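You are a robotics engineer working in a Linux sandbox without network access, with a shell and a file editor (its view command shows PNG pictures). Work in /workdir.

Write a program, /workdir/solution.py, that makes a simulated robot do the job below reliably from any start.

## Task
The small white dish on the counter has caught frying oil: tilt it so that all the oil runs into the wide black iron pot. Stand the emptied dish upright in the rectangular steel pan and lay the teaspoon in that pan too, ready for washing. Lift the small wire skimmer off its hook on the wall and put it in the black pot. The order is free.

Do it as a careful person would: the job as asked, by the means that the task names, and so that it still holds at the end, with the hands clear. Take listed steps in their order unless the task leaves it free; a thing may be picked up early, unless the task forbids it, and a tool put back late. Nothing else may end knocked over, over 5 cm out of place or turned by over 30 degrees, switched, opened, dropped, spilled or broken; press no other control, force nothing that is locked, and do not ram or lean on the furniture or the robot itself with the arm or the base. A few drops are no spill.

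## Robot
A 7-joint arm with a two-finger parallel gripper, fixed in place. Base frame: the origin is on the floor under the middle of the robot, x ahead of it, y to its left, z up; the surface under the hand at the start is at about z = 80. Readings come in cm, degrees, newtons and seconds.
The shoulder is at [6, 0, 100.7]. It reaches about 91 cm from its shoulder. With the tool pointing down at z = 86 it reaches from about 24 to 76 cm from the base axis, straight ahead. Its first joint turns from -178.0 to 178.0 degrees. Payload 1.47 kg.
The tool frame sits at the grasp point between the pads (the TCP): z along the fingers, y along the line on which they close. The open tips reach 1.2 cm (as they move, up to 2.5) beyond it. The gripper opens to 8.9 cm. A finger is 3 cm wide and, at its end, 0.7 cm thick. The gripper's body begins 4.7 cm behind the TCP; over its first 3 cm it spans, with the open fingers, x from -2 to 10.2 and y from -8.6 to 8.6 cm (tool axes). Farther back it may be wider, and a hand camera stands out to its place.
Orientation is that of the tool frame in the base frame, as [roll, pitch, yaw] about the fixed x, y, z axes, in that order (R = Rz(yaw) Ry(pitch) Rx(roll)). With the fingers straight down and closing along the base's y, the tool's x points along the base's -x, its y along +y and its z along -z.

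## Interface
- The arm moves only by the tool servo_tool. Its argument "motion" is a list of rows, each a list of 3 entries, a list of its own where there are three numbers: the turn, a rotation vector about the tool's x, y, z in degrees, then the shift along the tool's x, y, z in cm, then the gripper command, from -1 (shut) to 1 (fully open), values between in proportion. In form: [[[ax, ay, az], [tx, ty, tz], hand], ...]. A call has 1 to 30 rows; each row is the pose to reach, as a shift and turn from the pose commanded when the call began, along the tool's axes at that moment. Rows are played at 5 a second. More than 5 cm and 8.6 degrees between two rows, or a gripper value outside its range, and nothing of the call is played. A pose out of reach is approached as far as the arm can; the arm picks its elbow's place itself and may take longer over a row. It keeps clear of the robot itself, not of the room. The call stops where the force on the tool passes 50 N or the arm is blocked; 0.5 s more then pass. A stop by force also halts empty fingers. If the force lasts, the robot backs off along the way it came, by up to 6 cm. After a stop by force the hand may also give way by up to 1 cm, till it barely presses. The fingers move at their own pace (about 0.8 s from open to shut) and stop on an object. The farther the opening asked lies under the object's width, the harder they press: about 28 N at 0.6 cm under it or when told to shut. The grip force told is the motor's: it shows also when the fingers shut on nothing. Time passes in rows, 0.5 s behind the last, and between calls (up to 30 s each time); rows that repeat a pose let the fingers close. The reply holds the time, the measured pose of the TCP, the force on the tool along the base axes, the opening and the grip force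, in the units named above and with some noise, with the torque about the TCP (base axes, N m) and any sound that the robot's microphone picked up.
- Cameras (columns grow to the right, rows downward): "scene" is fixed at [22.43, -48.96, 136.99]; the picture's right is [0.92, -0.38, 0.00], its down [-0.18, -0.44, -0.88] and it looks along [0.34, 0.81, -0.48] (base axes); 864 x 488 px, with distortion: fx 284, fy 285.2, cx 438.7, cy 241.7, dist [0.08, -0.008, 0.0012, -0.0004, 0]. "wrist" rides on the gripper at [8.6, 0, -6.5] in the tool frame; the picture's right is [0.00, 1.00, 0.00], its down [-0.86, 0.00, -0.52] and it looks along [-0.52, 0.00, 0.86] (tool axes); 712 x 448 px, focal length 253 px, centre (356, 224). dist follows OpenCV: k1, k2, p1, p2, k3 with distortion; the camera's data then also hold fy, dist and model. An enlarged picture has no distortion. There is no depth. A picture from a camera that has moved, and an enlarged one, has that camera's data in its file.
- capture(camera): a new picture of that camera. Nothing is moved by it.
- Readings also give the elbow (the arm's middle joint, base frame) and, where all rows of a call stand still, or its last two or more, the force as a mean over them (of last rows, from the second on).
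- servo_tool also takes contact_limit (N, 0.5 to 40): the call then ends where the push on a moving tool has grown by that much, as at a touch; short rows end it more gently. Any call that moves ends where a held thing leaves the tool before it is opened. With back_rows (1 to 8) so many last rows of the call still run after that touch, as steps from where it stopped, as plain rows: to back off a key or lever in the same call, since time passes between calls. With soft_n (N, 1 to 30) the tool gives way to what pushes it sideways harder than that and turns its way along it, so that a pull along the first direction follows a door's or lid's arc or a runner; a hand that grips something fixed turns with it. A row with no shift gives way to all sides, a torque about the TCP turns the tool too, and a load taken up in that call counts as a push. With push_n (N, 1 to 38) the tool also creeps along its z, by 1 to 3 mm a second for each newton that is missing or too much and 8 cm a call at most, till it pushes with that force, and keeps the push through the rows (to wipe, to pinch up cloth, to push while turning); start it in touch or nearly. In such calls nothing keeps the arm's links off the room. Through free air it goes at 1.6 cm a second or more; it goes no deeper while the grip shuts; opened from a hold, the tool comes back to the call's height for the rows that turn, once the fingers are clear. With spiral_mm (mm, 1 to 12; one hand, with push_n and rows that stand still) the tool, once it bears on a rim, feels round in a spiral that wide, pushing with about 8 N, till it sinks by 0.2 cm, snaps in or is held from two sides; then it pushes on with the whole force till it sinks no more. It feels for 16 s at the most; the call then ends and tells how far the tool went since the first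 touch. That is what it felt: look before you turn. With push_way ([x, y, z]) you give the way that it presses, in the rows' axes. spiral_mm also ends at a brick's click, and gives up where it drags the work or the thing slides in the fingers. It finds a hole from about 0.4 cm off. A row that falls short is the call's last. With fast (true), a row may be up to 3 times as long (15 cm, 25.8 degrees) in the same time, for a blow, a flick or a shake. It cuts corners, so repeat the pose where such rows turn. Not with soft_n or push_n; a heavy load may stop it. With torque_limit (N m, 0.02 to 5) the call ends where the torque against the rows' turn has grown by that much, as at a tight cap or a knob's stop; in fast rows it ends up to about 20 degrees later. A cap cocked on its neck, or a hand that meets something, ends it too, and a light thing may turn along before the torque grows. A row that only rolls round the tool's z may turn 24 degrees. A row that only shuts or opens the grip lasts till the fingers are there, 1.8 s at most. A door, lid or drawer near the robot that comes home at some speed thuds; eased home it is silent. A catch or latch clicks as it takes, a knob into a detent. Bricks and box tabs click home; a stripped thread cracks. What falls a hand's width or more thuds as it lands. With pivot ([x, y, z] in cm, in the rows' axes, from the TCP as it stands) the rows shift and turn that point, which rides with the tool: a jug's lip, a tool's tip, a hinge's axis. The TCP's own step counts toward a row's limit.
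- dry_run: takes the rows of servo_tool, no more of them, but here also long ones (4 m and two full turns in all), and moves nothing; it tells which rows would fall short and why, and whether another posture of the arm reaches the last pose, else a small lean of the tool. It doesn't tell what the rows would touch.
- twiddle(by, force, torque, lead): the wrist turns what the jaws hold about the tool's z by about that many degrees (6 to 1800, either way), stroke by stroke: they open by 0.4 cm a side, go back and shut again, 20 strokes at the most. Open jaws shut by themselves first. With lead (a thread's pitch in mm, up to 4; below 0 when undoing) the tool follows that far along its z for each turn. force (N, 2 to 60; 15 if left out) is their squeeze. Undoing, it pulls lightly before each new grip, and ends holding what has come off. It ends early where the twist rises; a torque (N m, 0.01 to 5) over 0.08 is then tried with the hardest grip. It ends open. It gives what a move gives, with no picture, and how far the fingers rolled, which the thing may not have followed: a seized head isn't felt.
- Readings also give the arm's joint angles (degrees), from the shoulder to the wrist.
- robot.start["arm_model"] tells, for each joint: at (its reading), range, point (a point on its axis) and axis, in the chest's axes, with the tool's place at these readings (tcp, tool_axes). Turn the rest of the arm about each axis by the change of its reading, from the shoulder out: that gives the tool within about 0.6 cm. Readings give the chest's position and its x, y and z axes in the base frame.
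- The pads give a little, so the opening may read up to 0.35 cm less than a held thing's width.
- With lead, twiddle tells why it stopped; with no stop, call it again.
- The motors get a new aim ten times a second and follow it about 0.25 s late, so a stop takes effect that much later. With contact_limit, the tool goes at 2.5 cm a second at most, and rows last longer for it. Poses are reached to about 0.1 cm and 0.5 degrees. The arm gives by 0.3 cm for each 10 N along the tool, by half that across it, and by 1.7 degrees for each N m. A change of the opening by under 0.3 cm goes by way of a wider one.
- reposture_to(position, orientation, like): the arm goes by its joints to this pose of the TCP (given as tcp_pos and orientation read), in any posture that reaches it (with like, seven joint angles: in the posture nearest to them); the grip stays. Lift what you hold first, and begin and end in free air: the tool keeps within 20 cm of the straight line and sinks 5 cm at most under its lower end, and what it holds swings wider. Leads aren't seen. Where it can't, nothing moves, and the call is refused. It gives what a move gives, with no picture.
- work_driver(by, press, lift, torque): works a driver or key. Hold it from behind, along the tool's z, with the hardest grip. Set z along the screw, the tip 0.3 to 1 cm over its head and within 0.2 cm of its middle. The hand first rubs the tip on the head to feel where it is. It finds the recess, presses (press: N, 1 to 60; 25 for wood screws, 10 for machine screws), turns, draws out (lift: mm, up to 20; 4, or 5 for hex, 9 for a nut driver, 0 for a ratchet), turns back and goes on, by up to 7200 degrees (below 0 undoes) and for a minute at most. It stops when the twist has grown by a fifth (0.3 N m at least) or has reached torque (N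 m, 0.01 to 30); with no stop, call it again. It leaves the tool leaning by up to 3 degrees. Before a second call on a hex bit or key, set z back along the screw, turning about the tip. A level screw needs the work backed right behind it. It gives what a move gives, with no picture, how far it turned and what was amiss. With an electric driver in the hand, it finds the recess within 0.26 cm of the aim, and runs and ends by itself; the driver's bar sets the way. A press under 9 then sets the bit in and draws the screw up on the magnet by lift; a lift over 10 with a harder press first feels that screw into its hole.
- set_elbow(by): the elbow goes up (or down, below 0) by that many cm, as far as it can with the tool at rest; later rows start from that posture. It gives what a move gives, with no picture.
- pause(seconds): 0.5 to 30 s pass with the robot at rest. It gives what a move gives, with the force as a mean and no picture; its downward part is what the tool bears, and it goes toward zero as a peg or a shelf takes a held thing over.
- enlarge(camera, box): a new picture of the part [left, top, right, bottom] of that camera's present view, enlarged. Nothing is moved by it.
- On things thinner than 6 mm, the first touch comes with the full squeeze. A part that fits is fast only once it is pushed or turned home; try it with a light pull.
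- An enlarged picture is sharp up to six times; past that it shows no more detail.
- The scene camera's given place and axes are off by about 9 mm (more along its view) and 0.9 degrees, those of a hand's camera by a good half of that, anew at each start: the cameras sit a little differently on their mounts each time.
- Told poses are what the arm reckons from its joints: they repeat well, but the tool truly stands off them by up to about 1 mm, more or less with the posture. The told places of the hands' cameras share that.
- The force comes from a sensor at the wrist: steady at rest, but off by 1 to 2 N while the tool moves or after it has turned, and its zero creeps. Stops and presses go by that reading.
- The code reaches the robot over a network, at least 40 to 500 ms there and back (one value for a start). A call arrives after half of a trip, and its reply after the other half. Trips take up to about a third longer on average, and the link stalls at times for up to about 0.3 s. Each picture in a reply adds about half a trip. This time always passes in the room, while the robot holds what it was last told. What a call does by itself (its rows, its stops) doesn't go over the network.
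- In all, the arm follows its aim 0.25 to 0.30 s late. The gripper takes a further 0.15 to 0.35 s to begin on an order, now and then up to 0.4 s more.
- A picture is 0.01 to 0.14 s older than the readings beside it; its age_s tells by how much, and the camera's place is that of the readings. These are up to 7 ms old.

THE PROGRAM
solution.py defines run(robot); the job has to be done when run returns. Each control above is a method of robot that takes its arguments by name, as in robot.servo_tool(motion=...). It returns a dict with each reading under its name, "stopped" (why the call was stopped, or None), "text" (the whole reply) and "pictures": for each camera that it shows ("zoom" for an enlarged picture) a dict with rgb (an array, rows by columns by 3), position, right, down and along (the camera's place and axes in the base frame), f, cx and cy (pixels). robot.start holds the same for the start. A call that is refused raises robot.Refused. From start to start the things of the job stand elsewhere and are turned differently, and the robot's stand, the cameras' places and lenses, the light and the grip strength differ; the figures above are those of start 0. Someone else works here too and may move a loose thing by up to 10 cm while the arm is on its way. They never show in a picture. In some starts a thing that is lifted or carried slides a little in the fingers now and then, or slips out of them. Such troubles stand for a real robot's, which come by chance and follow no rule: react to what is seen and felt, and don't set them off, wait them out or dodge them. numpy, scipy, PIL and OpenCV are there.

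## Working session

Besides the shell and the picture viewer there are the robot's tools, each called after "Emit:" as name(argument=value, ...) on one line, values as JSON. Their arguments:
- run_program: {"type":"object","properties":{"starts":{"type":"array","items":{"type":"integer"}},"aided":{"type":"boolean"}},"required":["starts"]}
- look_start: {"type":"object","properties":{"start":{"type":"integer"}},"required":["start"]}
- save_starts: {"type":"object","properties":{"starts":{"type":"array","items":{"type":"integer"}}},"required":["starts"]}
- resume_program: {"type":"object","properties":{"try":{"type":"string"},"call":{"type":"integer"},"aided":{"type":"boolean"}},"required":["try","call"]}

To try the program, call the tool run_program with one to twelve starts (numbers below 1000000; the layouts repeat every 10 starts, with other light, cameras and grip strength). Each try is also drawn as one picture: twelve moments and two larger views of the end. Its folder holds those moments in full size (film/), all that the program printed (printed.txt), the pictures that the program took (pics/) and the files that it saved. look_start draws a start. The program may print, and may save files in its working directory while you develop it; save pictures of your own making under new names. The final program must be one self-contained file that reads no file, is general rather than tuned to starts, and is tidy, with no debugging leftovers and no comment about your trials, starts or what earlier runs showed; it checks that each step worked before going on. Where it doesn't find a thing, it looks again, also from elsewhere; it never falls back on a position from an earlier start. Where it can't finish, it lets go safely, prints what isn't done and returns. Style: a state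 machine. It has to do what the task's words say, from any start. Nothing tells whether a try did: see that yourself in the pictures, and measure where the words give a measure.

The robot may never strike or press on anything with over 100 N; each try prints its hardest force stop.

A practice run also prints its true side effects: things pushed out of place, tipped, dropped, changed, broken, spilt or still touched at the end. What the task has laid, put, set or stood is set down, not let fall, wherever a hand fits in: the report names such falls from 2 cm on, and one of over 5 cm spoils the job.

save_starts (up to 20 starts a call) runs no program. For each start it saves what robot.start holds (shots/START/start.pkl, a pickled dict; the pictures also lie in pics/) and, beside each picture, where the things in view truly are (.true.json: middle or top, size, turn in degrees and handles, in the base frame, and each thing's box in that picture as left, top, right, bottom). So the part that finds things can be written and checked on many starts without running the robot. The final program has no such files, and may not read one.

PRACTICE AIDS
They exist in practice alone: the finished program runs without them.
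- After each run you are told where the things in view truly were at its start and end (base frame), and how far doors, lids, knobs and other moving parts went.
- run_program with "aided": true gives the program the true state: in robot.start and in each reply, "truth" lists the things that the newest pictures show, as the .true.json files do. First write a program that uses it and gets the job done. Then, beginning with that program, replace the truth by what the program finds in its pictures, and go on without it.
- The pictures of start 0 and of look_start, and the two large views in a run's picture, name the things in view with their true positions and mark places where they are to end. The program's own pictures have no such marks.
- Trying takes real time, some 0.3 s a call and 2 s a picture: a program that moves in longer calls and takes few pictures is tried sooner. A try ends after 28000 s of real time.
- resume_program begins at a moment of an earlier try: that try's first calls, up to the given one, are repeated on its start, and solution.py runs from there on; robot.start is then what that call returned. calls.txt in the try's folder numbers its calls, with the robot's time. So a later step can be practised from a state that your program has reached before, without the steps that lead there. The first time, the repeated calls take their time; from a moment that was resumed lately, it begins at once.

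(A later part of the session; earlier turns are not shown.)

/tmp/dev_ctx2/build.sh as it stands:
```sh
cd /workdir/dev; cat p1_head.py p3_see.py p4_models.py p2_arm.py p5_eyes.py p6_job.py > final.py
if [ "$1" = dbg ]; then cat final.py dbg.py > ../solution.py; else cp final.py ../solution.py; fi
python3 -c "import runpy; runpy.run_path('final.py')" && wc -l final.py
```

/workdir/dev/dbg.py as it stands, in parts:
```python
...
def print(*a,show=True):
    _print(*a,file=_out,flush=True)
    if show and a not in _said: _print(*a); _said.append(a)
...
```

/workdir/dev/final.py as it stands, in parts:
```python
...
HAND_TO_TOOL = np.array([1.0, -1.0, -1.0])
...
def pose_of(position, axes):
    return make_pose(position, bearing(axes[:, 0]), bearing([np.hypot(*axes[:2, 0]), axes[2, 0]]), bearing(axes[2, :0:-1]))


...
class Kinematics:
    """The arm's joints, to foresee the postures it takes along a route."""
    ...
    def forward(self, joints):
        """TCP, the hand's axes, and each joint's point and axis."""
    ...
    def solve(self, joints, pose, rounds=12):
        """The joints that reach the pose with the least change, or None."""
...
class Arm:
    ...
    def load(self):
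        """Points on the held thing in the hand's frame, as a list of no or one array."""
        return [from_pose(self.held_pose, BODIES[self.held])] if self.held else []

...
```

```bash
cd /workdir; cat dev/p5_eyes.py; cat dev/dbg.py dev/lg.sh dev/build.sh
```

```text
# ---------------------------------------------------------------- finding things

def best_of(rated):
    return max(rated, key=lambda entry: entry[0], default=(0.0, None))


class Eyes:
    """Finds things in the hand camera's pictures and enters their places in the room."""

    def __init__(self, arm, room):
        self.arm, self.room = arm, room
        self.mount = np.zeros(6)

    def view_of(self, reply):
        clouds = finger_skins(self.arm.width) + self.arm.load
        return View(reply["pictures"]["wrist"], self.mount, [from_pose(self.arm.pose, cloud) for cloud in clouds])

    def capture(self):
        return self.view_of(self.arm.robot.capture(camera="wrist"))

    def calibrate(self, views):
        """Gauges the camera's mount and returns the views corrected for it."""
        self.mount = camera_mount(views)
        return [dataclasses.replace(view, mount=self.mount) for view in views]

    def find_kitchen(self, views):
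        shelf, kitchen = OUTLINES["shelf"], OUTLINES["kitchen"]
        poses = shelf.candidates(views, make_pose(COUNTER_Z * UP), (0, -70), (90, 70), shelf.turns)
        score, pose = best_of(kitchen.refine(views, pose, (0, 1, 3)) for pose in poses)
        if score < kitchen.sure:
            raise StepFailed("the shelf and the counter's edges are not to be seen")
        self.room.kitchen = pose

    def find_timer(self, views):
        """The timer is no part of the job, but it stands tall enough to be in the way. Its top is a red disc."""
        steps = np.arange(COUNTER_FRONT, SHELF_DEPTH, 0.4), np.arange(COUNTER_END, SHELF_LENGTH, 0.4), TIMER_HEIGHT
        grid = from_pose(self.room.kitchen, np.dstack(np.meshgrid(*steps)))
        disc = cv2.getStructuringElement(cv2.MORPH_ELLIPSE, (15, 15)).astype(float)
        for view in views:
            colours = sampled(view.rgb, view.project(grid)).astype(float)
            red = colours[..., 0] > np.maximum(1.7 * colours[..., 1:].max(axis=2), 70)
            cover = cv2.filter2D(red.astype(float), -1, disc / disc.sum())
            if cover.max() > 0.8 and view.origin[2] > COUNTER_Z + 20:
                top = grid[np.unravel_index(cv2.blur(cover, (5, 5)).argmax(), cover.shape)]
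                self.room.places["timer"] = make_pose(top - TIMER_HEIGHT * UP)

    def suited(self, views, point):
        """The views made ready for a thing at this point: coarser from close by, and with the shelf in front."""
        under_shelf = point[2] < COUNTER_Z + SHELF_HEIGHT - 2
        shelf = [from_pose(self.room.kitchen, BODIES["shelf"])] if under_shelf else []
        return [dataclasses.replace(view, blockers=view.blockers + shelf, scale=0.5 if gap(view.origin, point) < 17 else 1.0)
                for view in views]

    def may_be_askew(self, name):
        return name == "skimmer" or (name == "spoon" and name in self.room.fallen)

    def fit(self, name, views, pose):
        """Refines a pose in the ways in which the thing is free to lie, as far as the views can tell them."""
        if is_hanging(pose):
            return OUTLINES[name].refine(views, pose, (0, 1, 2))
        free = (0, 1) if name in ("dish", "pot") else (0, 1, 3)
        if self.may_be_askew(name):
            free += (2, 4) if len(views) > 1 else ()
        elif name in BODIES:
            pose = self.room.lying_under(pose)
        score, pose = OUTLINES[name].refine(views, pose, free)
        return score * (box_distance(to_pose(self.room.kitchen, pose[:3])[:2], *WORK_AREA) < 0), pose

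    def candidates(self, name, views, height, near, count):
        """Likely level poses that high over the counter, within a hand's length of that point or anywhere."""
        low, high = (0, 0) if height > SHELF_HEIGHT else WORK_AREA[0], WORK_AREA[1]
        if near is not None:
            middle = to_pose(self.room.kitchen, near[:3])[:2]
            low, high = np.clip([middle - 15, middle + 15], low, high)
        return OUTLINES[name].candidates(views, shifted(self.room.kitchen, height * UP), low, high, OUTLINES[name].turns, count)

    def search(self, name, views, near=None):
        """The best score and pose of the thing, near that point or anywhere."""
        middle = self.room.kitchen if near is None else near
        ready = self.suited(views, at_height(middle, COUNTER_Z))
        poses = self.candidates(name, ready, 0, near, 30)
        if name in BODIES:
            poses = [pose for pose in poses if self.room.clearance([pose], BODIES[name], BODIES) > -0.7]
        rated = [self.fit(name, ready, pose) for pose in poses[:8]]
        for height in (2, 7, SHELF_HEIGHT + 2) if self.may_be_askew(name) and len(views) > 1 else ():
            ready = self.suited(views, at_height(middle, COUNTER_Z + height))
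            rated += [self.fit(name, ready, OUTLINES[name].tilted(ready, view, pose))
                      for view in ready for pose in self.candidates(name, [view], height, near, 6)]
        return best_of(rated)

    def search_wall(self, views):
        wall = make_pose(from_pose(self.room.kitchen, [SHELF_DEPTH, 0, 0]), self.room.kitchen[3], 90)
        poses = OUTLINES["skimmer"].candidates(views, wall, (SHELF_HEIGHT + 10, -60), (75, 60), [0])
        return best_of(self.fit("skimmer", views, pose) for pose in poses)

    def accept(self, name, score, pose):
        """Enters the pose if the score is good enough, and tells whether it was."""
        if score >= OUTLINES[name].sure:
            self.room.places[name] = pose
        return score >= OUTLINES[name].sure

    def locate(self, name, views, last):
        """The score and pose of the thing, at its last place if it is surely there, or else nearby."""
        score, pose = self.fit(name, self.suited(views, last), last)
        if (score < OUTLINES[name].sure or len(views) > 1) and not is_hanging(last):
            rival_score, rival = self.search(name, views, last)
            if rival_score > max(score + 0.05, OUTLINES[name].sure):
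                return rival_score, rival
        return score, pose

    def share_shown(self, name, view, least_angle):
        """How much of the thing's least visible part the view should show; 0 if it looks too flatly or from afar."""
        place, outline = self.room.places.get(name), OUTLINES[name]
        if place is None:
            return 0
        sight = to_pose(place, view.origin) - outline.points.mean(axis=0)
        if np.linalg.norm(sight) > 55 or unit(sight)[2] < np.sin(np.radians(least_angle)):
            return 0
        return outline.support(self.suited([view], place), place)[1][:-1].min()

    def review(self, view, names):
        """Follows those of the things that the view shows well."""
        self.find_timer([view])
        for name in names:
            if self.share_shown(name, view, least_angle=35) > 0.45:
                self.accept(name, *self.locate(name, [view], self.room.places[name]))

    def misses(self, name, view):
        """Whether the view shows that the thing is no longer at its place. If it is, the place is refined."""
        share = self.share_shown(name, view, least_angle=17)
        if share < 0.33:
            return False
        score, pose = self.locate(name, [view], self.room.places[name])
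        if score < min(share, 0.55) * OUTLINES[name].sure or gap(pose, self.room.places[name]) > 1:
            return True
        self.room.places[name] = pose
        return False

    @staticmethod
    def sees_oil(view, dish):
        """Whether the dish's bottom is in sight and much more yellow than its rim."""
        def yellowness(points):
            red, green, blue = sampled(view.rgb, view.project(from_pose(dish, points[None])))[0].T + 5.0
            return np.median(1 - 2 * blue / (red + green))

        bottom = np.vstack([circle(radius, 24) for radius in (0.5, 1, 1.5)]) + UP
        looks_in = unit(to_pose(dish, view.origin))[2] > 0.7
        return looks_in and yellowness(bottom) - yellowness(circle(4, 48) + 2.9 * UP) > 0.12




# ---- development logging
import pickle,time,sys as _sys
np.set_printoptions(precision=2,suppress=True,linewidth=200)
NAMES={'dip dish':'dish','iron pot':'pot','steel pan':'pan','teaspoon':'spoon','small skimmer':'skimmer','skimmer':'big','kitchen timer':'timer'}
_out=open('log.txt','w'); _print=print; _said=[]
def print(*a,show=True):
    _print(*a,file=_out,flush=True)
    if show and a not in _said: _print(*a); _said.append(a)
def log(*a): print(*a,show=False)
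class Log:
    def __init__(s,robot): s.r=robot; s.start=robot.start; s.Refused=robot.Refused; s.n=0; s.prev={}; s.truth=robot.start.get('truth') or []; s.job=None; s.rel=None; s.t=0; s.moves=[]; s.last=None
    def __getattr__(s,name):
        def call(**kw):
            r=getattr(s.r,name)(**kw); s.n+=1; s.t=r.get('time_s',s.t); held=s.job.arm.held
            if name=='dry_run' and 'would fall short' in r: log('  #',s.n,'DRY',r['text'][:150].replace('\n',' '))
            if r.get('stopped') or 'heard' in r['text']: log('  #',s.n,name,str(r.get('stopped'))[:40],r.get('tcp_pos'),r.get('gripper_width'),r.get('contact_force'),[l for l in r['text'].split('\n') if 'heard' in l])
            if not held: s.rel=None
            if name!='dry_run' and 'out of reach' in r['text']: log('  #',s.n,'REACH',r['text'][:300].replace('\n',' '))
            if name=='servo_tool': s.moves.append((kw,{k:r[k] for k in ('tcp_pos','orientation','joint angles','stopped')},s.last)); pickle.dump(s.moves,open('moves.pkl','wb'))
            if 'joint angles' in r: s.last={k:r[k] for k in ('tcp_pos','orientation','joint angles')}
            if 'joint angles' in r and s.job.room.kitchen is not None:
                P=s.job.planner.kinematics.forward(np.array(r['joint angles']))[2]; d=s.job.room.distances(np.linspace(P[3],P[4],8)).min()
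                if d<11 or P[3][2]<95: log('  #',s.n,'ELBOW %.1f'%d,P[3],r['joint angles'])
            if r.get('truth'):
                s.truth=r['truth']
                for t in r['truth']:
                    n=NAMES.get(t['name'],t['name']); c=np.array(t['centre'])
                    if n==held and 'tcp_pos' in r:
                        R=Rotation.from_euler('xyz',r['orientation'],degrees=True).as_matrix(); rel=R.T@(c-r['tcp_pos'])*HAND_TO_TOOL
                        if s.rel is None or np.linalg.norm(rel-s.rel)>.25: log('  #',s.n,'in hand' if s.rel is None else 'SLID',n,rel,'tilt',t['tilt'],'at',c,'w',r['gripper_width'],'t',r['time_s']); s.rel=rel
                    elif n!=held and n in s.prev and np.linalg.norm(c-s.prev[n])>.25: log('  #',s.n,name,'MOVED',n,s.prev[n],c,t.get('yaw'),t.get('tilt'),'tcp',r.get('tcp_pos'),r.get('time_s'))
                    s.prev[n]=c
            return r
        return call
def run(robot):
    T0=time.time(); R=Log(robot); shots=[]; cur=['']
    def wrap(cls,name,after=None,before=None):
        f=getattr(cls,name)
        def g(self,*a,**k):
            b=before(self,*a,**k) if before else None
            r=f(self,*a,**k)
            if after: after(self,r,b,*a,**k)
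            return r
        setattr(cls,name,g)
    def enter(n):
        def f(self): cur[0]=n; log('==',n,'#',R.n,'t',R.t,'cpu %.0f'%time.process_time(),self.arm.joints.round())
        return f
    for st in State:
        if st is not State.DONE: wrap(Job,st.name.lower(),before=enter(st.name))
    def shot(self,v,b,*a,**k):
        w={k:x for k,x in v.picture.items() if k!='rgb'}; who=_sys._getframe(2).f_code.co_name
        shots.append(dict(tag=cur[0]+' '+who,n=R.n,pic=w,pose=self.arm.pose.copy(),opening=self.arm.width,places={k:x.copy() for k,x in self.room.places.items()},kitchen=self.room.kitchen,truth=R.truth,mount=self.mount,blockers=v.blockers,held=self.arm.held,held_pose=self.arm.held_pose)); pickle.dump(shots,open('shots.pkl','wb'))
        log('  pic #',R.n,who,self.arm.pose.round(1))
    wrap(Eyes,'capture',shot)
    def err(name,pose):
        t=[t for t in R.truth if NAMES.get(t['name'])==name]
        return '' if not t or pose is None else 'err %s'%(pose[:2]-t[0]['centre'][:2])
    def acc(self,r,b,name,score,pose):
        who=_sys._getframe(2).f_code.co_name; log('     ',who,name,'%.2f'%score,'ok' if r else 'NO',None if pose is None else pose.round(1),err(name,pose))
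    wrap(Eyes,'accept',acc)
    wrap(Eyes,'find_kitchen',lambda s,r,b,*a:log('      mount',s.mount,'kitchen',s.room.kitchen))
    def loc(self,r,b,name,view,last):
        view=view[0]
        who=_sys._getframe(2).f_code.co_name
        if who=='misses': log('      check',name,'%.2f'%r[0],'share %.2f'%self.share_shown(name,view,0),r[1].round(1),err(name,r[1]))
    wrap(Eyes,'locate',loc)
    wrap(Planner,'choose',lambda s,r,b,purpose,o,*a:log('  plan',purpose,len(o),r[1][-1].round(1),'z',r[0][1][2].round(1),'cpu %.1f'%(time.process_time()-b)),lambda *a:time.process_time())
    wrap(Arm,'grip',lambda s,r,b,*a:log('  grip',s.held,s.width,s.held_pose))
    R.job=Job(R)
    if 'inject' in globals(): inject(R.job,robot)
    R.job.run()
    log('END t',R.t,'calls',R.n,'cpu %.0f wall %.0f'%(time.process_time(),time.time()-T0))
# usage: lg.sh run from-regex lines
awk "/$2/{f=1} f" runs/$1/log.txt | sed -E 's/ +/ /g; s/\[ /[/g; s/ \]/]/g; s/ 0\. 0\.\]/]/' | head -${3:-60} | cut -c1-190
cd /workdir/dev; cat p1_head.py p3_see.py p4_models.py p2_arm.py p5_eyes.py p6_job.py > final.py
cp final.py ../solution.py; for f in "$@"; do cat $f.py >> ../solution.py; done
python3 -c "import runpy; runpy.run_path('final.py')" && wc -l final.py
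```

```bash
cd /workdir; bash dev/lg.sh 012_start57 '== SURVEY' 70; ls runs/012_start57 runs/012_start57/film
```

```text
== SURVEY # 0 t 0 cpu 0 [72. -42. -30. 99. -22. 118. -142.]
 pic # 3 look_around [39.1 -4.7 117.5 -75. 35. 0.]
 pic # 5 look_around [44. -3.9 123.2 -25. 65. 0.]
 pic # 7 look_around [43.1 4.5 117.1 25. 60. 0.]
 pic # 9 look_around [37.1 5.7 122.5 75. 35. 0.]
 pic # 11 look_around [30.1 10.4 115.3 40. 40. 0.]
 pic # 13 look_around [37.8 0. 113.9 0. 30. 0.]
 mount [0.57 -0.17 -0.04 0.18 -0.06 0.23] kitchen [64.25 2.22 80. 0.05]
 survey pot 0.45 ok [65.5 -12.3 80. 0.] err [0.04 0.18]
 survey pan 0.48 ok [46.8 24.1 80. -0.2] err [0.06 0.17]
 survey dish 0.55 ok [52. 5.2 80. 0.] err [0.03 0.17]
 survey spoon 0.30 ok [34.3 -1.6 80. 179.] err [0.07 0.19]
== CHOOSE # 13 t 22.9 cpu 16 [25. -57. -14. 141. -20. 67. 18.]
== FIND # 13 t 22.9 cpu 16 [25. -57. -14. 141. -20. 67. 18.]
 plan get a view 164 [43.4 4.2 100.5 6.4 15. 0.] z 100.5 cpu 0.1
 pic # 18 view_from_above [43.4 4.2 100.5 6.4 15. 0.]
 review pan 0.44 ok [46.8 24. 80. -0.2] err [0.07 0.1]
 review spoon 0.25 ok [34.2 -1.5 80. 179.2] err [0.03 0.28]
 look_near dish 0.72 ok [52. 5.1 80. 0.] err [0.03 0.14]
== PICK_DISH # 18 t 45.4 cpu 17 [3. -31. 3. 144. 2. 52. -2.]
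 plan take the dish 69 [52. 5.1 82.7 6.4 30. 0.] z 95.0 cpu 0.3
 # 20 servo_tool MOVED pot [65.5 -12.5 84.8] [57.9 -11.9 84.8] -8.0 0 tcp [49.52, 4.84, 86.63] 50.1
 pic # 21 check_unmoved [49.5 4.9 86.7 6.4 30. 0.]
 check dish 0.49 share 1.00 [52. 5.2 80. 0.] err [-0.02 0.17]
 # 22 servo_tool stopped in row 3: the force on the tool [49.68, 4.82, 86.47] 8.88 [-0.2, -0.3, -0.2] []
 # 22 servo_tool MOVED pot [57.9 -11.9 84.8] [58.1 -12.1 84.8] -9.0 0 tcp [49.68, 4.82, 86.47] 51.9
PICK_DISH: the fingers met something beside the dish
== RECOVER # 22 t 51.9 cpu 18 [4. -7. 3. 158. 3. -2. -2.]
== CHOOSE # 23 t 53.4 cpu 18 [4. -7. 3. 158. 3. -1. -2.]
== FIND # 23 t 53.4 cpu 18 [4. -7. 3. 158. 3. -1. -2.]
 # 24 servo_tool MOVED pot [58.1 -12.1 84.8] [58.4 -12.3 84.8] -10.0 0 tcp [38.1, -0.1, 121.77] 57.0
 plan get a view 164 [43.4 4.2 100.5 6.4 15. 0.] z 100.5 cpu 0.1
 pic # 28 view_from_above [43.4 4.2 100.5 6.4 15. 0.]
 review pan 0.44 ok [46.7 24. 80. -0.1] err [0.04 0.12]
 review spoon 0.22 NO [34.2 -1.5 80. 179.5] err [-0. 0.28]
 look_near dish 0.70 ok [52. 5.2 80. 0.] err [0.02 0.18]
== PICK_DISH # 28 t 61.3 cpu 19 [3. -31. 3. 144. 2. 52. -2.]
 plan take the dish 70 [52. 5.2 82.7 -33.6 30. 0.] z 95.0 cpu 0.2
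 pic # 31 check_unmoved [49.9 6.6 86.7 -33.6 30. 0.]
 check dish 0.50 share 1.00 [52. 5.1 80. 0.] err [-0.01 0.14]
 pic # 33 check_unmoved [49.9 6.5 82.7 -33.6 30. 0.]
 check dish 0.48 share 0.82 [52. 5.2 80. 0.] err [0.01 0.17]
 pic # 35 check_unmoved [52. 5.2 82.7 -33.6 30. 0.]
 check dish 0.40 share 0.76 [52. 5.2 80. 0.] err [0.01 0.23]
 grip dish 8.35 [-1.35 0. -2.34 -0. -30. -0.]
 # 37 in hand dish [-0.52 -0.02 -1.1] tilt 0 at [50. 6.5 85.4] w 8.35 t 77.3
== POUR # 37 t 77.3 cpu 21 [-34. -6. 47. 147. -47. 23. 89.]
 plan get a view 44 [53.9 -6.5 95.7 -26.7 30. 0.] z 95.7 cpu 0.1
 pic # 40 view_from_above [53.9 -6.5 95.7 -26.7 30. 0.]
 look_near pot 0.39 ok [58.3 -12.1 80. 0.] err [-0.09 0.17]
 plan get a view 67 [47. -24.3 106.1 46.9 30. 0.] z 106.1 cpu 0.2
 pic # 43 view_from_above [47. -24.3 106.1 46.9 30. 0.]
 review spoon 0.31 ok [34.2 -1.6 80. 178.2] err [-0.04 0.2]
 look_near pot 0.54 ok [58.3 -12. 80. 0.] err [-0.11 0.26]
 plan pour 163 [58.2 -10.9 93.2 -88. -75. 0.] z 95.0 cpu 0.5
 pic # 47 check_unmoved [58.1 -5.8 90.7 -88. 30. 0.]
 check pot 0.26 share 0.40 [58.4 -12.2 80. 0.] err [-0.04 0.13]
 pic # 52 pour [58.1 -5.8 94.7 -88. 30. 0.]
== PLACE_DISH # 52 t 119.0 cpu 24 [-20. 13. 27. 108. -39. 68. 113.]
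 plan get a view 59 [43.2 36.6 95.7 -74.5 30. 0.] z 99.0 cpu 0.3
 # 54 SLID dish [-0.77 -0.04 -1.44] tilt 7 at [43.3 36.6 94.] w 8.24 t 124.3
 pic # 55 view_from_above [43.2 36.6 95.7 -74.5 30. 0.]
 look_near pan 0.56 ok [46.7 24. 80. -0.3] err [0.01 0.12]
 plan set the dish down 213 [51.9 24. 83.1 -50. 30. 0.] z 95.0 cpu 0.3
 pic # 58 check_unmoved [51.9 24. 89.6 -50. 30. 0.]
 check pan 0.42 share 0.51 [46.7 24. 80. -0.2] err [0.01 0.14]
 pic # 60 check_unmoved [51.9 24. 84.6 -50. 30. 0.]
 check pan 0.37 share 0.45 [46.7 24. 80. -0.1] err [-0.03 0.14]
 # 61 servo_tool stopped in row 5: the force on the tool [51.88, 24.02, 83.85] 8.24 [0.4, 0.4, -0.2] []
 # 62 servo_tool MOVED dish [51.9 24. 82.2] [52. 23.9 81.9] -102.0 0 tcp [51.88, 24.01, 83.86] 136.4
runs/012_start57:
calls.txt
film
film.png
log.txt
moves.pkl
pics
printed.txt
shots.pkl
solution.py

runs/012_start57/film:
00_0s.png
01_20s.png
02_46s.png
03_64s.png
04_83s.png
05_108s.png
06_124s.png
07_151s.png
08_181s.png
09_214s.png
10_239s.png
11_278s.png
```

```bash
cd /workdir; cat runs/012_start57/printed.txt; grep -h MOVED runs/012_start57/log.txt | cut -c1-170; echo; grep -H "MOVED pot" runs/0{09,10,11,12}_*/log.txt | sed -E 's/ +/ /g; s/runs\///; s/\/log.txt//' | cut -c1-150; sed -n 18,26p runs/012_start57/calls.txt | cut -c1-200
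```

```text
PICK_DISH: the fingers met something beside the dish
The job is done.
  # 20 servo_tool MOVED pot [ 65.5 -12.5  84.8] [ 57.9 -11.9  84.8] -8.0 0 tcp [49.52, 4.84, 86.63] 50.1
  # 22 servo_tool MOVED pot [ 57.9 -11.9  84.8] [ 58.1 -12.1  84.8] -9.0 0 tcp [49.68, 4.82, 86.47] 51.9
  # 24 servo_tool MOVED pot [ 58.1 -12.1  84.8] [ 58.4 -12.3  84.8] -10.0 0 tcp [38.1, -0.1, 121.77] 57.0
  # 62 servo_tool MOVED dish [51.9 24.  82.2] [52.  23.9 81.9] -102.0 0 tcp [51.88, 24.01, 83.86] 136.4
  # 126 servo_tool MOVED skimmer [ 58.8 -12.2  86. ] [ 59.2 -12.2  84.9] -105.0 81 tcp [59.86, -12.59, 86.88] 248.4

010_start32: # 342 servo_tool MOVED pot [60.5 -2.5 84.8] [60.4 0.2 84.8] 3.0 0 tcp [46.65, -0.38, 99.08] 683.6
012_start50: # 20 servo_tool MOVED pot [60.5 2.5 84.8] [52.5 0.9 84.8] 0.0 0 tcp [46.87, 22.59, 86.65] 48.1
012_start57: # 20 servo_tool MOVED pot [ 65.5 -12.5 84.8] [ 57.9 -11.9 84.8] -8.0 0 tcp [49.52, 4.84, 86.63] 50.1
012_start57: # 22 servo_tool MOVED pot [ 57.9 -11.9 84.8] [ 58.1 -12.1 84.8] -9.0 0 tcp [49.68, 4.82, 86.47] 51.9
012_start57: # 24 servo_tool MOVED pot [ 58.1 -12.1 84.8] [ 58.4 -12.3 84.8] -10.0 0 tcp [38.1, -0.1, 121.77] 57.0
18 45.7 s capture
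19 47.7 s dry_run
20 50.1 s servo_tool
21 50.3 s capture
22 51.9 s servo_tool
23 53.4 s servo_tool
24 57.0 s servo_tool
25 58.0 s reposture_to
26 58.6 s dry_run
```

View /workdir/runs/012_start57/film.png

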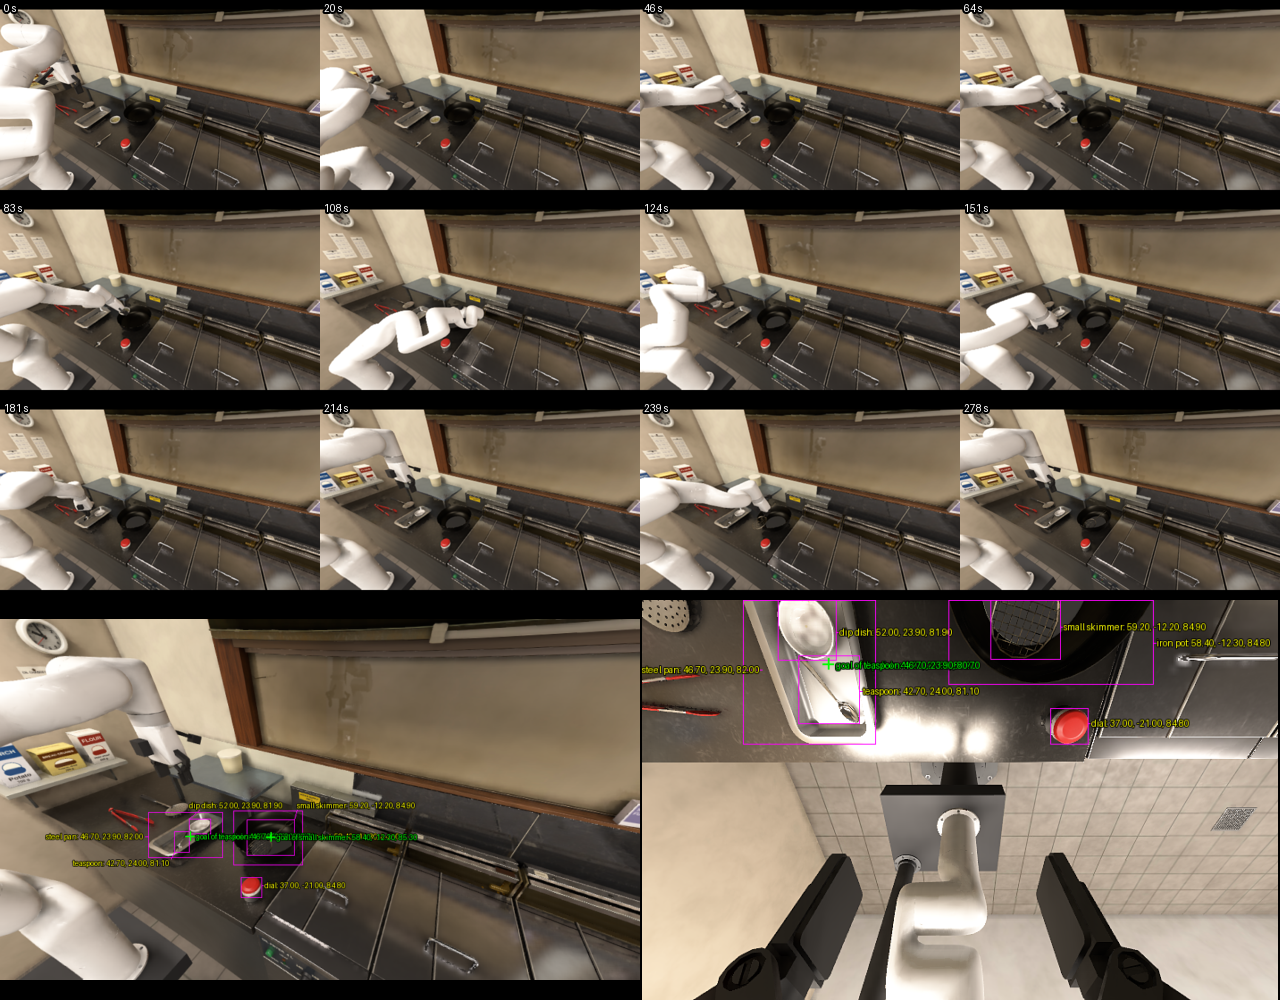

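```bash
cd /workdir; bash dev/lg.sh 012_start59 '== PICK_DISH' 75 | grep -v -E "review|check " ; grep -E "kitchen|survey" runs/012_start59/log.txt
```

```text
== PICK_DISH # 18 t 43.6 cpu 16 [6. -8. 28. 122. -7. 53. 41.]
 plan take the dish 9 [55.9 25.3 82.7 176.9 -28. 0.] z 99.0 cpu 0.4
 pic # 22 check_unmoved [53.4 25.5 86.7 176.9 -28. 0.]
 pic # 24 check_unmoved [53.4 25.5 82.7 176.9 -28. 0.]
 pic # 26 check_unmoved [55.9 25.3 82.7 176.9 -28. 0.]
 grip dish 8.24 [1.27 0. -2.38 0. 28. -0.]
 # 28 in hand dish [0.63 0.72 -5.47] tilt 1 at [55.4 24.7 81.6] w 7.44 t 62.6
== POUR # 28 t 62.6 cpu 17 [6. 11. 24. 129. -51. 24. -104.]
 plan get a view 63 [58.2 -1.7 99.4 112.1 -28. 0.] z 104.0 cpu 0.2
 # 30 servo_tool stopped in row 1: the held thing left th [53.42, 25.51, 86.66] 0.0 [-0.1, -0.1, 0.6] []
POUR: the dish has slipped out of the fingers
== RECOVER # 30 t 63.9 cpu 18 [6. 12. 24. 129. -52. 24. -104.]
== CHOOSE # 31 t 65.1 cpu 18 [6. 12. 24. 129. -52. 24. -104.]
== FIND # 31 t 65.1 cpu 18 [6. 12. 24. 129. -52. 24. -104.]
 plan get a view 130 [44.8 25.8 100.5 -1.7 15. 0.] z 100.5 cpu 0.1
 pic # 37 view_from_above [44.8 25.8 100.5 -1.7 15. 0.]
 look_near dish 0.63 ok [55.5 24.6 80. -0.2] err [-0.02 -0.09]
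 plan get a view 121 [45.3 9.2 98.4 56.4 40. 0.] z 98.4 cpu 0.1
 pic # 40 view_from_above [45.3 9.2 98.4 56.4 40. 0.]
 look_near dish 0.70 ok [55.6 24.6 80. -0.2] err [0.06 -0.09]
== PICK_DISH # 40 t 83.0 cpu 20 [36. -34. -33. 153. 24. 33. -71.]
 plan take the dish 10 [55.6 24.6 82.7 176.4 -20. 0.] z 95.0 cpu 0.2
 pic # 43 check_unmoved [53.1 24.8 86.7 176.4 -20. 0.]
 pic # 45 check_unmoved [53.1 24.8 82.7 176.4 -20. 0.]
 pic # 47 check_unmoved [55.6 24.6 82.7 176.4 -20. 0.]
 grip dish 8.32 [0.92 0. -2.54 0. 20. 0.]
 # 49 servo_tool stopped in row 8: the held thing left th [53.06, 24.73, 86.7] 0.0 [0.2, -0.2, 0.1] []
 # 49 in hand dish [1.05 -0.71 -5.16] tilt 0 at [53.9 25.4 81.5] w 0.0 t 99.7
PICK_DISH: the dish has slipped out of the fingers
== RECOVER # 49 t 99.7 cpu 21 [57. 12. -27. 128. -14. 25. -134.]
== CHOOSE # 51 t 102.6 cpu 21 [56. 12. -27. 128. -14. 26. -134.]
== FIND # 51 t 102.6 cpu 21 [56. 12. -27. 128. -14. 26. -134.]
 plan get a view 131 [44.4 25.1 100.5 -2.3 15. 0.] z 100.5 cpu 0.1
 pic # 57 view_from_above [44.4 25.1 100.5 -2.3 15. 0.]
 look_near dish 0.63 ok [54. 25.4 80. -0.2] err [0.09 -0.05]
 plan get a view 130 [35.5 26. 98.4 -2.2 40. 0.] z 98.4 cpu 0.0
 pic # 60 view_from_above [35.5 26. 98.4 -2.2 40. 0.]
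 look_near dish 0.73 ok [54. 25.3 80. -0.2] err [0.08 -0.09]
== PICK_DISH # 60 t 119.5 cpu 23 [10. -42. 43. 155. -8. 31. 59.]
 plan take the dish 2 [54. 25.3 82.7 177.8 -20. 0.] z 95.0 cpu 0.2
 pic # 64 check_unmoved [51.5 25.4 86.7 177.8 -20. 0.]
 pic # 66 check_unmoved [51.5 25.5 82.7 177.8 -20. 0.]
 pic # 68 check_unmoved [54. 25.4 82.7 177.8 -20. 0.]
 grip dish 8.35 [0.92 0. -2.54 -0. 20. -0.]
 # 70 in hand dish [0.44 0. -1.18] tilt 0 at [51.5 25.4 85.4] w 8.35 t 138.4
== POUR # 70 t 138.4 cpu 24 [45. 9. -14. 130. -20. 26. -129.]
 plan get a view 69 [59.2 -4.2 100.1 112.1 -20. 0.] z 104.0 cpu 0.3
 pic # 73 view_from_above [59.2 -4.2 100.1 112.1 -20. 0.]
 look_near pot 0.48 ok [60.5 -7.4 80. -0.2] err [-0.05 0.12]
 plan pour 66 [60.9 -6.3 99.2 67.3 85. 0.] z 100.7 cpu 0.2
 pic # 76 check_unmoved [62.9 -1.6 96.7 67.3 -20. 0.]
 pic # 81 pour [62.9 -1.6 100.7 67.3 -20. 0.]
== PLACE_DISH # 81 t 170.9 cpu 26 [27. 29. -30. 75. -4. 86. -68.]
 plan get a view 69 [36. 30.3 100.1 86.8 -20. 0.] z 104.0 cpu 0.3
 # 83 SLID dish [0.67 0.05 -1.37] tilt 1 at [35.9 30.3 98.5] w 8.24 t 175.7
 pic # 84 view_from_above [36. 30.3 100.1 86.8 -20. 0.]
 look_near pan 0.58 ok [35.6 26.7 80. 4.6] err [0.05 0.]
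 plan set the dish down 240 [30.4 26.3 83.1 50. -20. 0.] z 95.0 cpu 0.1
 pic # 87 check_unmoved [30.4 26.3 89.6 50. -20. 0.]
 pic # 89 check_unmoved [30.4 26.3 84.6 50. -20. 0.]
 # 90 servo_tool stopped in row 7: the force on the tool [30.42, 26.29, 83.49] 8.24 [-0.5, -0.4, 0.6] []
      mount [ 0.07  0.27 -0.26  0.41 -0.38  0.31] kitchen [59.18  6.95 80.   -0.15  0.    0.  ]
      survey pot 0.44 ok [60.6 -7.6 80.  -0.2  0.   0. ] err [ 0.11 -0.08]
      survey pan 0.45 ok [35.9 26.6 80.   4.8  0.   0. ] err [ 0.16 -0.07]
      survey dish 0.54 ok [56.  25.3 80.  -0.2  0.   0. ] err [ 0.07 -0.08]
      survey spoon 0.34 ok [36.5  8.3 80.  59.   0.   0. ] err [0.04 0.11]
```

```bash
cd /workdir; bash dev/lg.sh 012_start56 '== PICK_DISH' 45 | grep -v -E "review|check " ; grep -E "kitchen|survey" runs/012_start56/log.txt; grep REACH runs/012_start56/log.txt
```

```text
== PICK_DISH # 18 t 47.9 cpu 17 [-32. -54. 16. 155. 10. 63. 11.]
 plan take the dish 165 [40.7 -12.7 82.7 -80.1 30. 0.] z 95.0 cpu 0.3
 pic # 21 check_unmoved [40.3 -10.2 86.7 -80.1 30. 0.]
 pic # 23 check_unmoved [40.4 -10.2 82.7 -80.1 30. 0.]
 pic # 25 check_unmoved [40.8 -12.7 82.7 -80.1 30. 0.]
 grip dish 8.45 [-1.35 0. -2.34 -0. -30. 0.]
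 # 27 in hand dish [-0.49 -0. -1.09] tilt 0 at [40.3 -10.4 85.5] w 8.45 t 64.4
== POUR # 27 t 64.4 cpu 19 [-67. -37. 68. 157. 8. 32. 72.]
 plan get a view 43 [39. -31.3 95.7 -81.8 30. 0.] z 95.7 cpu 0.2
 pic # 30 view_from_above [39. -31.3 95.7 -81.8 30. 0.]
 look_near pot 0.40 ok [41. -44.3 80. -45.] err [-0.02 0.15]
 plan pour 123 [41.9 -43.6 99.2 -141.7 -75. 0.] z 100.7 cpu 0.6
 pic # 33 check_unmoved [45.9 -40.5 96.7 -141.7 30. 0.]
 # 34 REACH time_s: 81.1 tcp_pos: [45.09, -41.01, 97.69] orientation: [-179.6, 12.4, -142.1] contact_force: [-0.4, -0.6, -1.4] moment: [0.13, -0.12, 0.07] gripper_width: 8.45 gripper_force: 
POUR: a move was cut short (out of reach)
== RECOVER # 34 t 81.1 cpu 22 [-175. -53. 91. 89. 64. 96. 59.]
 # 36 REACH time_s: 85.5 tcp_pos: [45.97, -40.46, 100.74] orientation: [179.8, -30.0, -141.7] contact_force: [0.3, -0.1, -1.4] moment: [-0.01, 0.03, 0.03] gripper_width: 8.38 gripper_force: 
== POUR # 36 t 85.5 cpu 22 [-173. -36. 122. 82. 0. 80. 95.]
 plan get a view 43 [39.1 -31.5 95.7 -81.8 30. 0.] z 95.7 cpu 0.8
 pic # 39 view_from_above [39.1 -31.5 95.7 -81.8 30. 0.]
 look_near pot 0.33 ok [41. -44.3 80. -45.] err [-0.02 0.23]
 plan pour 123 [39.2 -45.7 95.2 38.3 -60. 0.] z 96.7 cpu 0.4
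 pic # 43 check_unmoved [36.1 -48.1 92.7 38.3 30. 0.]
 # 46 SLID dish [-0.68 -0. -1.34] tilt 3 at [36.1 -48.1 95.2] w 8.26 t 120.6
 pic # 47 pour [36.1 -48.1 96.7 38.3 30. 0.]
== PLACE_DISH # 47 t 120.6 cpu 25 [-120. 75. 99. 84. -48. 90. -69.]
 plan get a view 69 [41.1 -3.8 95.7 34.5 30. 0.] z 95.7 cpu 0.4
 # 49 SLID dish [-0.86 0.1 -1.54] tilt 5 at [41. -3.7 93.8] w 8.26 t 125.9
 pic # 50 view_from_above [41.1 -3.8 95.7 34.5 30. 0.]
 look_near pan 0.55 ok [51.9 3.6 80. -35.4] err [-0.01 0.05]
 plan set the dish down 218 [57.1 -0.2 83.1 -0. 30. -0.] z 95.0 cpu 0.1
 pic # 53 check_unmoved [57.1 -0.2 89.6 -0. 30. -0.]
 pic # 55 check_unmoved [57.1 -0.2 84.6 -0. 30. -0.]
 # 56 servo_tool stopped in row 6: the force on the tool [57.26, -0.2, 83.8] 8.26 [-0.2, 0.1, -0.4] []
 plan get a view 191 [48.6 -0.2 101.6 -0.2 15. 0.] z 101.6 cpu 0.1
 pic # 61 view_from_above [48.6 -0.2 101.6 -0.2 15. 0.]
 look_near dish 0.46 ok [57. -0.1 80.4 -0.2] err [-0.05 -0.01]
      mount [-0.13  0.02 -1.08  0.04 -0.42 -0.36] kitchen [ 50.21 -33.42  80.   -44.98   0.     0.  ]
      survey pot 0.41 ok [ 40.8 -44.2  80.  -45.    0.    0. ] err [-0.19  0.26]
      survey pan 0.45 ok [ 51.9   3.5  80.  -35.5   0.    0. ] err [-0.05  0.04]
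      survey dish 0.54 ok [ 40.7 -12.8  80.  -45.    0.    0. ] err [-0.08  0.03]
      survey spoon 0.24 ok [ 29.5 -19.5  80.  178.4   0.    0. ] err [-0.01  0.18]
  # 34 REACH time_s: 81.1 tcp_pos: [45.09, -41.01, 97.69] orientation: [-179.6, 12.4, -142.1] contact_force: [-0.4, -0.6, -1.4] moment: [0.13, -0.12, 0.07] gripper_width: 8.45 gripper_force: 27.2 joint angles: [-175.2, -53.4, 91.0, 88.9, 64.1, 95.9, 58.9] elbow: [29.89, -3.3, 118.11] out of reach, approached as 
  # 36 REACH time_s: 85.5 tcp_pos: [45.97, -40.46, 100.74] orientation: [179.8, -30.0, -141.7] contact_force: [0.3, -0.1, -1.4] moment: [-0.01, 0.03, 0.03] gripper_width: 8.38 gripper_force: 26.0 joint angles: [-173.3, -36.5, 121.8, 81.7, 0.5, 80.2, 95.1] elbow: [26.01, -2.1, 122.6] out of reach, approached as f
```

```bash
cd /workdir; cat > /tmp/a.py <<'E'
import pickle,sys,numpy as np
sys.path.insert(0,'dev')
from final import *
np.set_printoptions(precision=0,suppress=True,linewidth=200)
import glob
st=pickle.load(open(sorted(glob.glob('shots/6/start.pkl'))[0],'rb'))
K=Kinematics(st)
print(K.low,K.high)
M=pickle.load(open('runs/012_start56/moves.pkl','rb'))
for i,(kw,r,last) in enumerate(M[:24]):
    if last is None: continue
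    R=Rotation.from_euler('xyz',last['orientation'],degrees=True).as_matrix(); p=np.array(last['tcp_pos']); q=np.array(last['joint angles'])
    for t,s,g in kw['motion']:
        pose=pose_of(p+R@s,R@Rotation.from_rotvec(t,degrees=True).as_matrix()*HAND_TO_TOOL)
        q2=K.solve(q,pose)
        if q2 is None: break
        q=q2
    print(i,len(kw['motion']),pose,'pred',q,'act',np.array(r['joint angles']),'elb',K.forward(q)[2][3],K.forward(np.array(r['joint angles']))[2][3])
E
python3 /tmp/a.py
```

```text
[-175. -116. -175.   -3. -175.  -95. -175.] [175. 118. 175. 181. 175. 178. 175.]
0 14 [ 39.  -5. 118. -75.  35.  -0.] pred [-25. -38.  27. 121. -17.  83.  73.] act [-26. -38.  27. 120. -17.  83.  74.] elb [ -6.   8. 127.] [ -6.   8. 127.]
1 11 [ 44.  -4. 123. -25.  65.  -0.] pred [ -7. -56.   6. 147. -34.  32.  44.] act [ -7. -56.   6. 146. -34.  32.  44.] elb [-15.   3. 122.] [-15.   3. 122.]
2 10 [ 43.   5. 117.  25.  60.  -0.] pred [ 37. -66. -30. 155. -26.  29.  -1.] act [ 36. -66. -29. 155. -25.  29.  -2.] elb [-13. -17. 117.] [-13. -17. 117.]
3 11 [ 37.   6. 123.  75.  35.  -0.] pred [ 70. -60. -38. 114. -13.  88. -38.] act [ 70. -60. -38. 114. -13.  88. -38.] elb [  1. -23. 119.] [  1. -23. 119.]
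4 8 [ 30.  10. 115.  40.  40.   0.] pred [ 45. -77. -15. 149. -13.  66.  -3.] act [ 45. -77. -15. 149. -13.  66.  -3.] elb [-12. -20. 112.] [-12. -20. 112.]
5 9 [ 38.   0. 114.  -0.  30.   0.] pred [ 25. -57. -14. 141. -21.  67.  18.] act [ 26. -57. -14. 141. -20.  67.  18.] elb [-13. -11. 121.] [-13. -11. 121.]
6 11 [ 29. -23. 122. -45.  -0.   0.] pred [ 11. -31. -33.  97. -17. 109.  20.] act [ 10. -31. -33.  96. -17. 109.  20.] elb [ -5.  -5. 128.] [ -4.  -5. 128.]
7 11 [ 34.  -8. 101. -35.  15.   0.] pred [-32. -54.  16. 155.  10.  64.  11.] act [-32. -54.  16. 155.  10.  63.  11.] elb [-11.  12. 122.] [-11.  12. 122.]
8 12 [ 40. -10.  87. -80.  30.  -0.] pred [-67. -37.  68. 157.   8.  32.  72.] act [-67. -37.  69. 157.   8.  32.  72.] elb [  4.  17. 125.] [  4.  17. 125.]
9 9 [ 40. -10.  83. -80.  30.  -0.] pred [-77. -33.  80. 159.   7.  24.  77.] act [-77. -33.  80. 159.   7.  23.  76.] elb [  8.  16. 126.] [  8.  16. 126.]
10 6 [ 41. -13.  83. -80.  30.  -0.] pred [-83. -31.  81. 158.   5.  21.  74.] act [-83. -31.  81. 158.   4.  20.  74.] elb [  9.  15. 126.] [  9.  15. 126.]
11 1 [ 41. -13.  83. -80.  30.   0.] pred [-83. -31.  81. 158.   4.  20.  74.] act [-83. -31.  81. 158.   4.  20.  74.] elb [  9.  15. 126.] [  9.  15. 126.]
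12 8 [ 40. -10.  87. -80.  30.  -0.] pred [-67. -37.  68. 157.   8.  32.  72.] act [-67. -37.  68. 157.   8.  32.  72.] elb [  4.  17. 125.] [  4.  17. 125.]
13 18 [ 39. -31.  96. -82.  30.   0.] pred [-87. -22.  48. 143.  -8.  30.  51.] act [-86. -22.  48. 143.  -9.  30.  51.] elb [  9.   8. 129.] [  9.   8. 129.]
14 17 [  46.  -40.   97. -142.   30.   -0.] pred [-73.  37.  55.  83. -54.  94. 129.] act [-169.  -42.  116.   87.    7.   75.   93.] elb [ 16. -18. 122.] [ 28.  -1. 121.]
15 18 [  45.  -41.   98. -142.  -23.   -0.] pred [-196.  -27.  130.   91.   43.   81.   67.] act [-175.  -53.   91.   89.   64.   96.   59.] elb [ 20.  -8. 125.] [ 30.  -3. 118.]
16 9 [  46.  -40.  101. -142.   30.   -0.] pred [-165.  -71.   80.   79.   44.   93.   70.] act [-165.  -71.   81.   79.   44.   93.   70.] elb [ 34.   2. 111.] [ 34.   2. 111.]
17 15 [ 39. -31.  96. -82.  30.  -0.] pred [-151.   29.  121.  138.  -63.   55.   89.] act [-146.   32.  118.  138.  -66.   59.   90.] elb [ -2. -10. 128.] [ -3. -11. 127.]
18 17 [ 37. -40.  96. -17.  30.  -0.] pred [-144.   66.  102.  128.  -65.   54.    2.] act [-144.   65.  102.  128.  -64.   54.    2.] elb [-12. -20. 114.] [-12. -19. 114.]
19 17 [ 36. -48.  93.  38.  30.  -0.] pred [-121.   79.   97.   88.  -51.   87.  -70.] act [-121.   79.   97.   87.  -51.   87.  -70.] elb [ -4. -27. 107.] [ -4. -27. 107.]
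20 29 [ 39. -46.  95.  38. -60.  -0.] pred [-75.  50.  65.  88. -88. 117. -46.] act [-75.  49.  64.  88. -87. 116. -46.] elb [ 17. -22. 118.] [ 17. -22. 118.]
21 16 [ 36. -48.  97.  38.  30.  -0.] pred [-120.   74.   97.   84.  -46.   89.  -70.] act [-120.   75.   99.   84.  -48.   90.  -69.] elb [ -4. -27. 110.] [ -3. -27. 109.]
22 16 [41. -4. 96. 34. 30. -0.] pred [-134.   70.  120.  156.  -50.   54.  -11.] act [-133.   71.  120.  156.  -50.   54.  -10.] elb [ -9. -22. 113.] [ -9. -23. 113.]
23 10 [57. -0. 90. -0. 30.  0.] pred [-89.  18.  84. 138. -56.  16.  42.] act [-89.  18.  85. 138. -56.  16.  41.] elb [ 11. -10. 128.] [ 11. -10. 128.]
```

```bash
cd /workdir; cat > /tmp/a.py <<'E'
import pickle,sys,numpy as np
sys.path.insert(0,'dev')
from final import *
np.set_printoptions(precision=0,suppress=True,linewidth=200)
import glob
st=pickle.load(open(sorted(glob.glob('shots/6/start.pkl'))[0],'rb'))
K=Kinematics(st)
def sv(q):
    tcp,hand,points,axes=K.forward(q)
    return np.linalg.svd(np.vstack([np.cross(axes, tcp - points).T / 30, axes.T]))[1][-1]
out=[]
for run in sorted(glob.glob('runs/012_*')):
  M=pickle.load(open(run+'/moves.pkl','rb'))
  for i,(kw,r,last) in enumerate(M):
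    if last is None or r['stopped']: continue
    R=Rotation.from_euler('xyz',last['orientation'],degrees=True).as_matrix(); p=np.array(last['tcp_pos']); q=np.array(last['joint angles']); m=9
    for t,s,g in kw['motion']:
        pose=pose_of(p+R@s,R@Rotation.from_rotvec(t,degrees=True).as_matrix()*HAND_TO_TOOL)
        q2=K.solve(q,pose)
        if q2 is None: break
        q=q2
        if sv(q)<m: m=sv(q); qm=q
    out.append((np.abs(q-r['joint angles']).max(),m,run[-2:],i,qm))
out.sort(key=lambda o:-o[0])
for o in out[:14]: print('%.0f %.3f'%o[:2],*o[2:])
print()
out.sort(key=lambda o:o[1])
for o in out[:20]: print('%.0f %.3f'%o[:2],*o[2:])
print(np.percentile([o[1]*100 for o in out],[1,5,10,25,50]))
E
python3 /tmp/a.py
```

```text
98 0.201 56 53 [-71.  68.  96.  53. -54.  19. -20.]
96 0.110 56 14 [-113.    9.   83.  118.  -44.   63.  100.]
95 0.075 50 50 [ 12. -11.   6. 120.   5. -12.  -3.]
91 0.036 56 55 [ -9.  63. -89.  28.  18.  39.  52.]
80 0.135 59 88 [-49.  43.  77.  84. -63.  -5.  22.]
72 0.070 52 82 [ 14.  22. -16.  77. -67. -25.  71.]
65 0.255 52 86 [-22.  47.  65.  61. -19.   3. -22.]
57 0.222 54 53 [ 48.  36. -54.  73.  12.  -6.  16.]
56 0.073 56 51 [-29.  20.   6.  82.  51. -20. -52.]
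54 0.487 52 39 [ 17. -70.  38. 152.  26.  79.  35.]
53 0.208 59 91 [ 50.  32. -53.  78.  14.  -8.  12.]
43 0.217 50 54 [ 42.  43. -44.  58.  14.  -2.  14.]
41 0.187 51 50 [-18.  36.  42.  70. -20.  -8.  -3.]
39 0.277 56 15 [-179.  -30.  122.   90.   22.   74.   82.]

91 0.036 56 55 [ -9.  63. -89.  28.  18.  39.  52.]
32 0.049 55 56 [  3.  -7.   3. 117.   1. -12.  -0.]
12 0.057 57 54 [  4.  -8.   3. 118.   1. -12.  -1.]
0 0.070 57 10 [  4.  -7.   3. 158.   3.  -2.  -2.]
72 0.070 52 82 [ 14.  22. -16.  77. -67. -25.  71.]
56 0.073 56 51 [-29.  20.   6.  82.  51. -20. -52.]
95 0.075 50 50 [ 12. -11.   6. 120.   5. -12.  -3.]
4 0.077 52 19 [-32.   7.  85. 128. -39.  28.  53.]
0 0.078 57 8 [  4.  -7.   3. 158.   3.  -1.  -3.]
0 0.079 53 53 [11. 12. -4. 92. -2. -8.  2.]
33 0.083 53 47 [ -8.   3.  20. 109.  19. -23. -19.]
21 0.084 54 48 [ 20.   4. -13. 107. -15. -22.  15.]
12 0.085 58 47 [ 23.  -1. -10. 114.  -5. -23.   4.]
7 0.086 59 86 [ 14.   4.  -4. 108.  -3. -22.   3.]
5 0.088 53 19 [-31.   3.  79. 127. -37.  63. 118.]
3 0.088 59 92 [17. 14. -6. 89.  3. -8. -2.]
4 0.089 51 52 [14. 14. -4. 89. -3. -8.  3.]
5 0.089 51 46 [ 12.   4.  -1. 108.   2. -22.  -2.]
0 0.089 54 54 [15. 14. -4. 89. -1. -8.  2.]
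0 0.095 55 14 [ -3. -11.  -9. 149. -34.   0.  31.]
[ 8. 11. 15. 26. 37.]
```

```bash
cd /workdir; cat > /tmp/a.py <<'E'
import pickle,sys,numpy as np
sys.path.insert(0,'dev')
from final import *
np.set_printoptions(precision=0,suppress=True,linewidth=200)
import glob
st=pickle.load(open(sorted(glob.glob('shots/6/start.pkl'))[0],'rb'))
K=Kinematics(st)
for run,rng in (('56',range(50,57)),('50',range(49,56)),('52',(39,))):
  M=pickle.load(open(f'runs/012_start{run}/moves.pkl','rb'))
  for i in rng:
    kw,r,last=M[i]
    R=Rotation.from_euler('xyz',last['orientation'],degrees=True).as_matrix(); p=np.array(last['tcp_pos']); q=np.array(last['joint angles'])
    for t,s,g in kw['motion']:
        pose=pose_of(p+R@s,R@Rotation.from_rotvec(t,degrees=True).as_matrix()*HAND_TO_TOOL)
        q2=K.solve(q,pose)
        if q2 is None: break
        q=q2
    print(run,i,q2 is None,pose,'pred',q,'act',np.array(r['joint angles']),K.forward(np.array(r['joint angles']))[2][3])
E
python3 /tmp/a.py | sed -E 's/ +/ /g'
```

```text
56 50 False [ 29. -23. 122. -45. -0. 0.] pred [-42. -23. -2. 97. -1. 106. 1.] act [-43. -23. -2. 97. -0. 105. 1.] [ 1. 4. 130.]
56 51 False [ 67. -41. 132. -54. 90. 15.] pred [-29. 20. 6. 82. 51. -20. -52.] act [-33. 18. -2. 90. -4. -18. 4.] [ 18. -8. 127.]
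56 52 False [ 67. -41. 131. 1. 90. -34.] pred [-33. 18. -2. 90. -4. -18. 4.] act [-33. 18. -2. 90. -4. -18. 4.] [ 18. -8. 127.]
56 53 False [ 73. -45. 132. -14. 90. 7.] pred [-71. 68. 96. 53. -54. 19. -20.] act [-33. 34. -1. 65. -3. -9. 4.] [ 23. -12. 122.]
56 54 False [ 73. -45. 132. -112. 90. 78.] pred [-33. 34. -1. 65. -3. -9. 4.] act [-33. 34. -1. 65. -3. -9. 4.] [ 23. -12. 122.]
56 55 False [ 73. -45. 133. -49. 90. -23.] pred [ -9. 63. -89. 28. 18. 39. 52.] act [-35. 35. 2. 61. -4. -6. 3.] [ 23. -12. 122.]
56 56 True [ 73. -44. 133. -71. 90. -21.] pred [-35. 35. 2. 61. -4. -6. 3.] act [-29. 24. -6. 79. -2. -12. 5.] [ 20. -9. 125.]
50 49 False [ 38. -0. 122. -0. -0. -0.] pred [ -0. -23. 0. 97. 0. 106. -0.] act [ -0. -23. 0. 97. 0. 106. -0.] [ -0. 0. 130.]
50 50 True [ 72. 21. 132. 129. 90. -79.] pred [ 9. 29. -22. 62. -80. -60. 91.] act [ 16. 20. 2. 86. 3. -16. -4.] [ 20. 4. 126.]
50 51 False [ 77. 23. 132. 85. 90. -68.] pred [ 16. 20. 2. 86. 3. -16. -4.] act [ 16. 20. 2. 87. 3. -16. -4.] [ 20. 4. 127.]
50 52 False [ 83. 25. 132. 21. 90. 1.] pred [ 7. 38. 16. 60. -8. -7. -2.] act [18. 37. 0. 61. 4. -8. -4.] [ 27. 7. 121.]
50 53 False [ 84. 25. 132. -115. 90. 133.] pred [18. 37. -0. 61. 4. -8. -3.] act [18. 37. 0. 61. 4. -8. -4.] [ 27. 7. 121.]
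50 54 False [ 83. 25. 134. 12. 90. -5.] pred [ 41. 44. -44. 55. 14. 0. 14.] act [19. 38. -1. 56. 4. -4. -3.] [ 27. 7. 121.]
50 55 False [ 79. 25. 134. 16. 90. -1.] pred [ 32. 26. -17. 75. 5. -10. 2.] act [ 23. 26. -5. 75. 4. -10. -2.] [ 22. 6. 125.]
52 39 False [ 10. 26. 98. -16. 40. 0.] pred [ 20. -88. 63. 143. 30. 88. 65.] act [ 67. -34. 37. 145. -17. 80. 117.] [ -2. -11. 127.]
```

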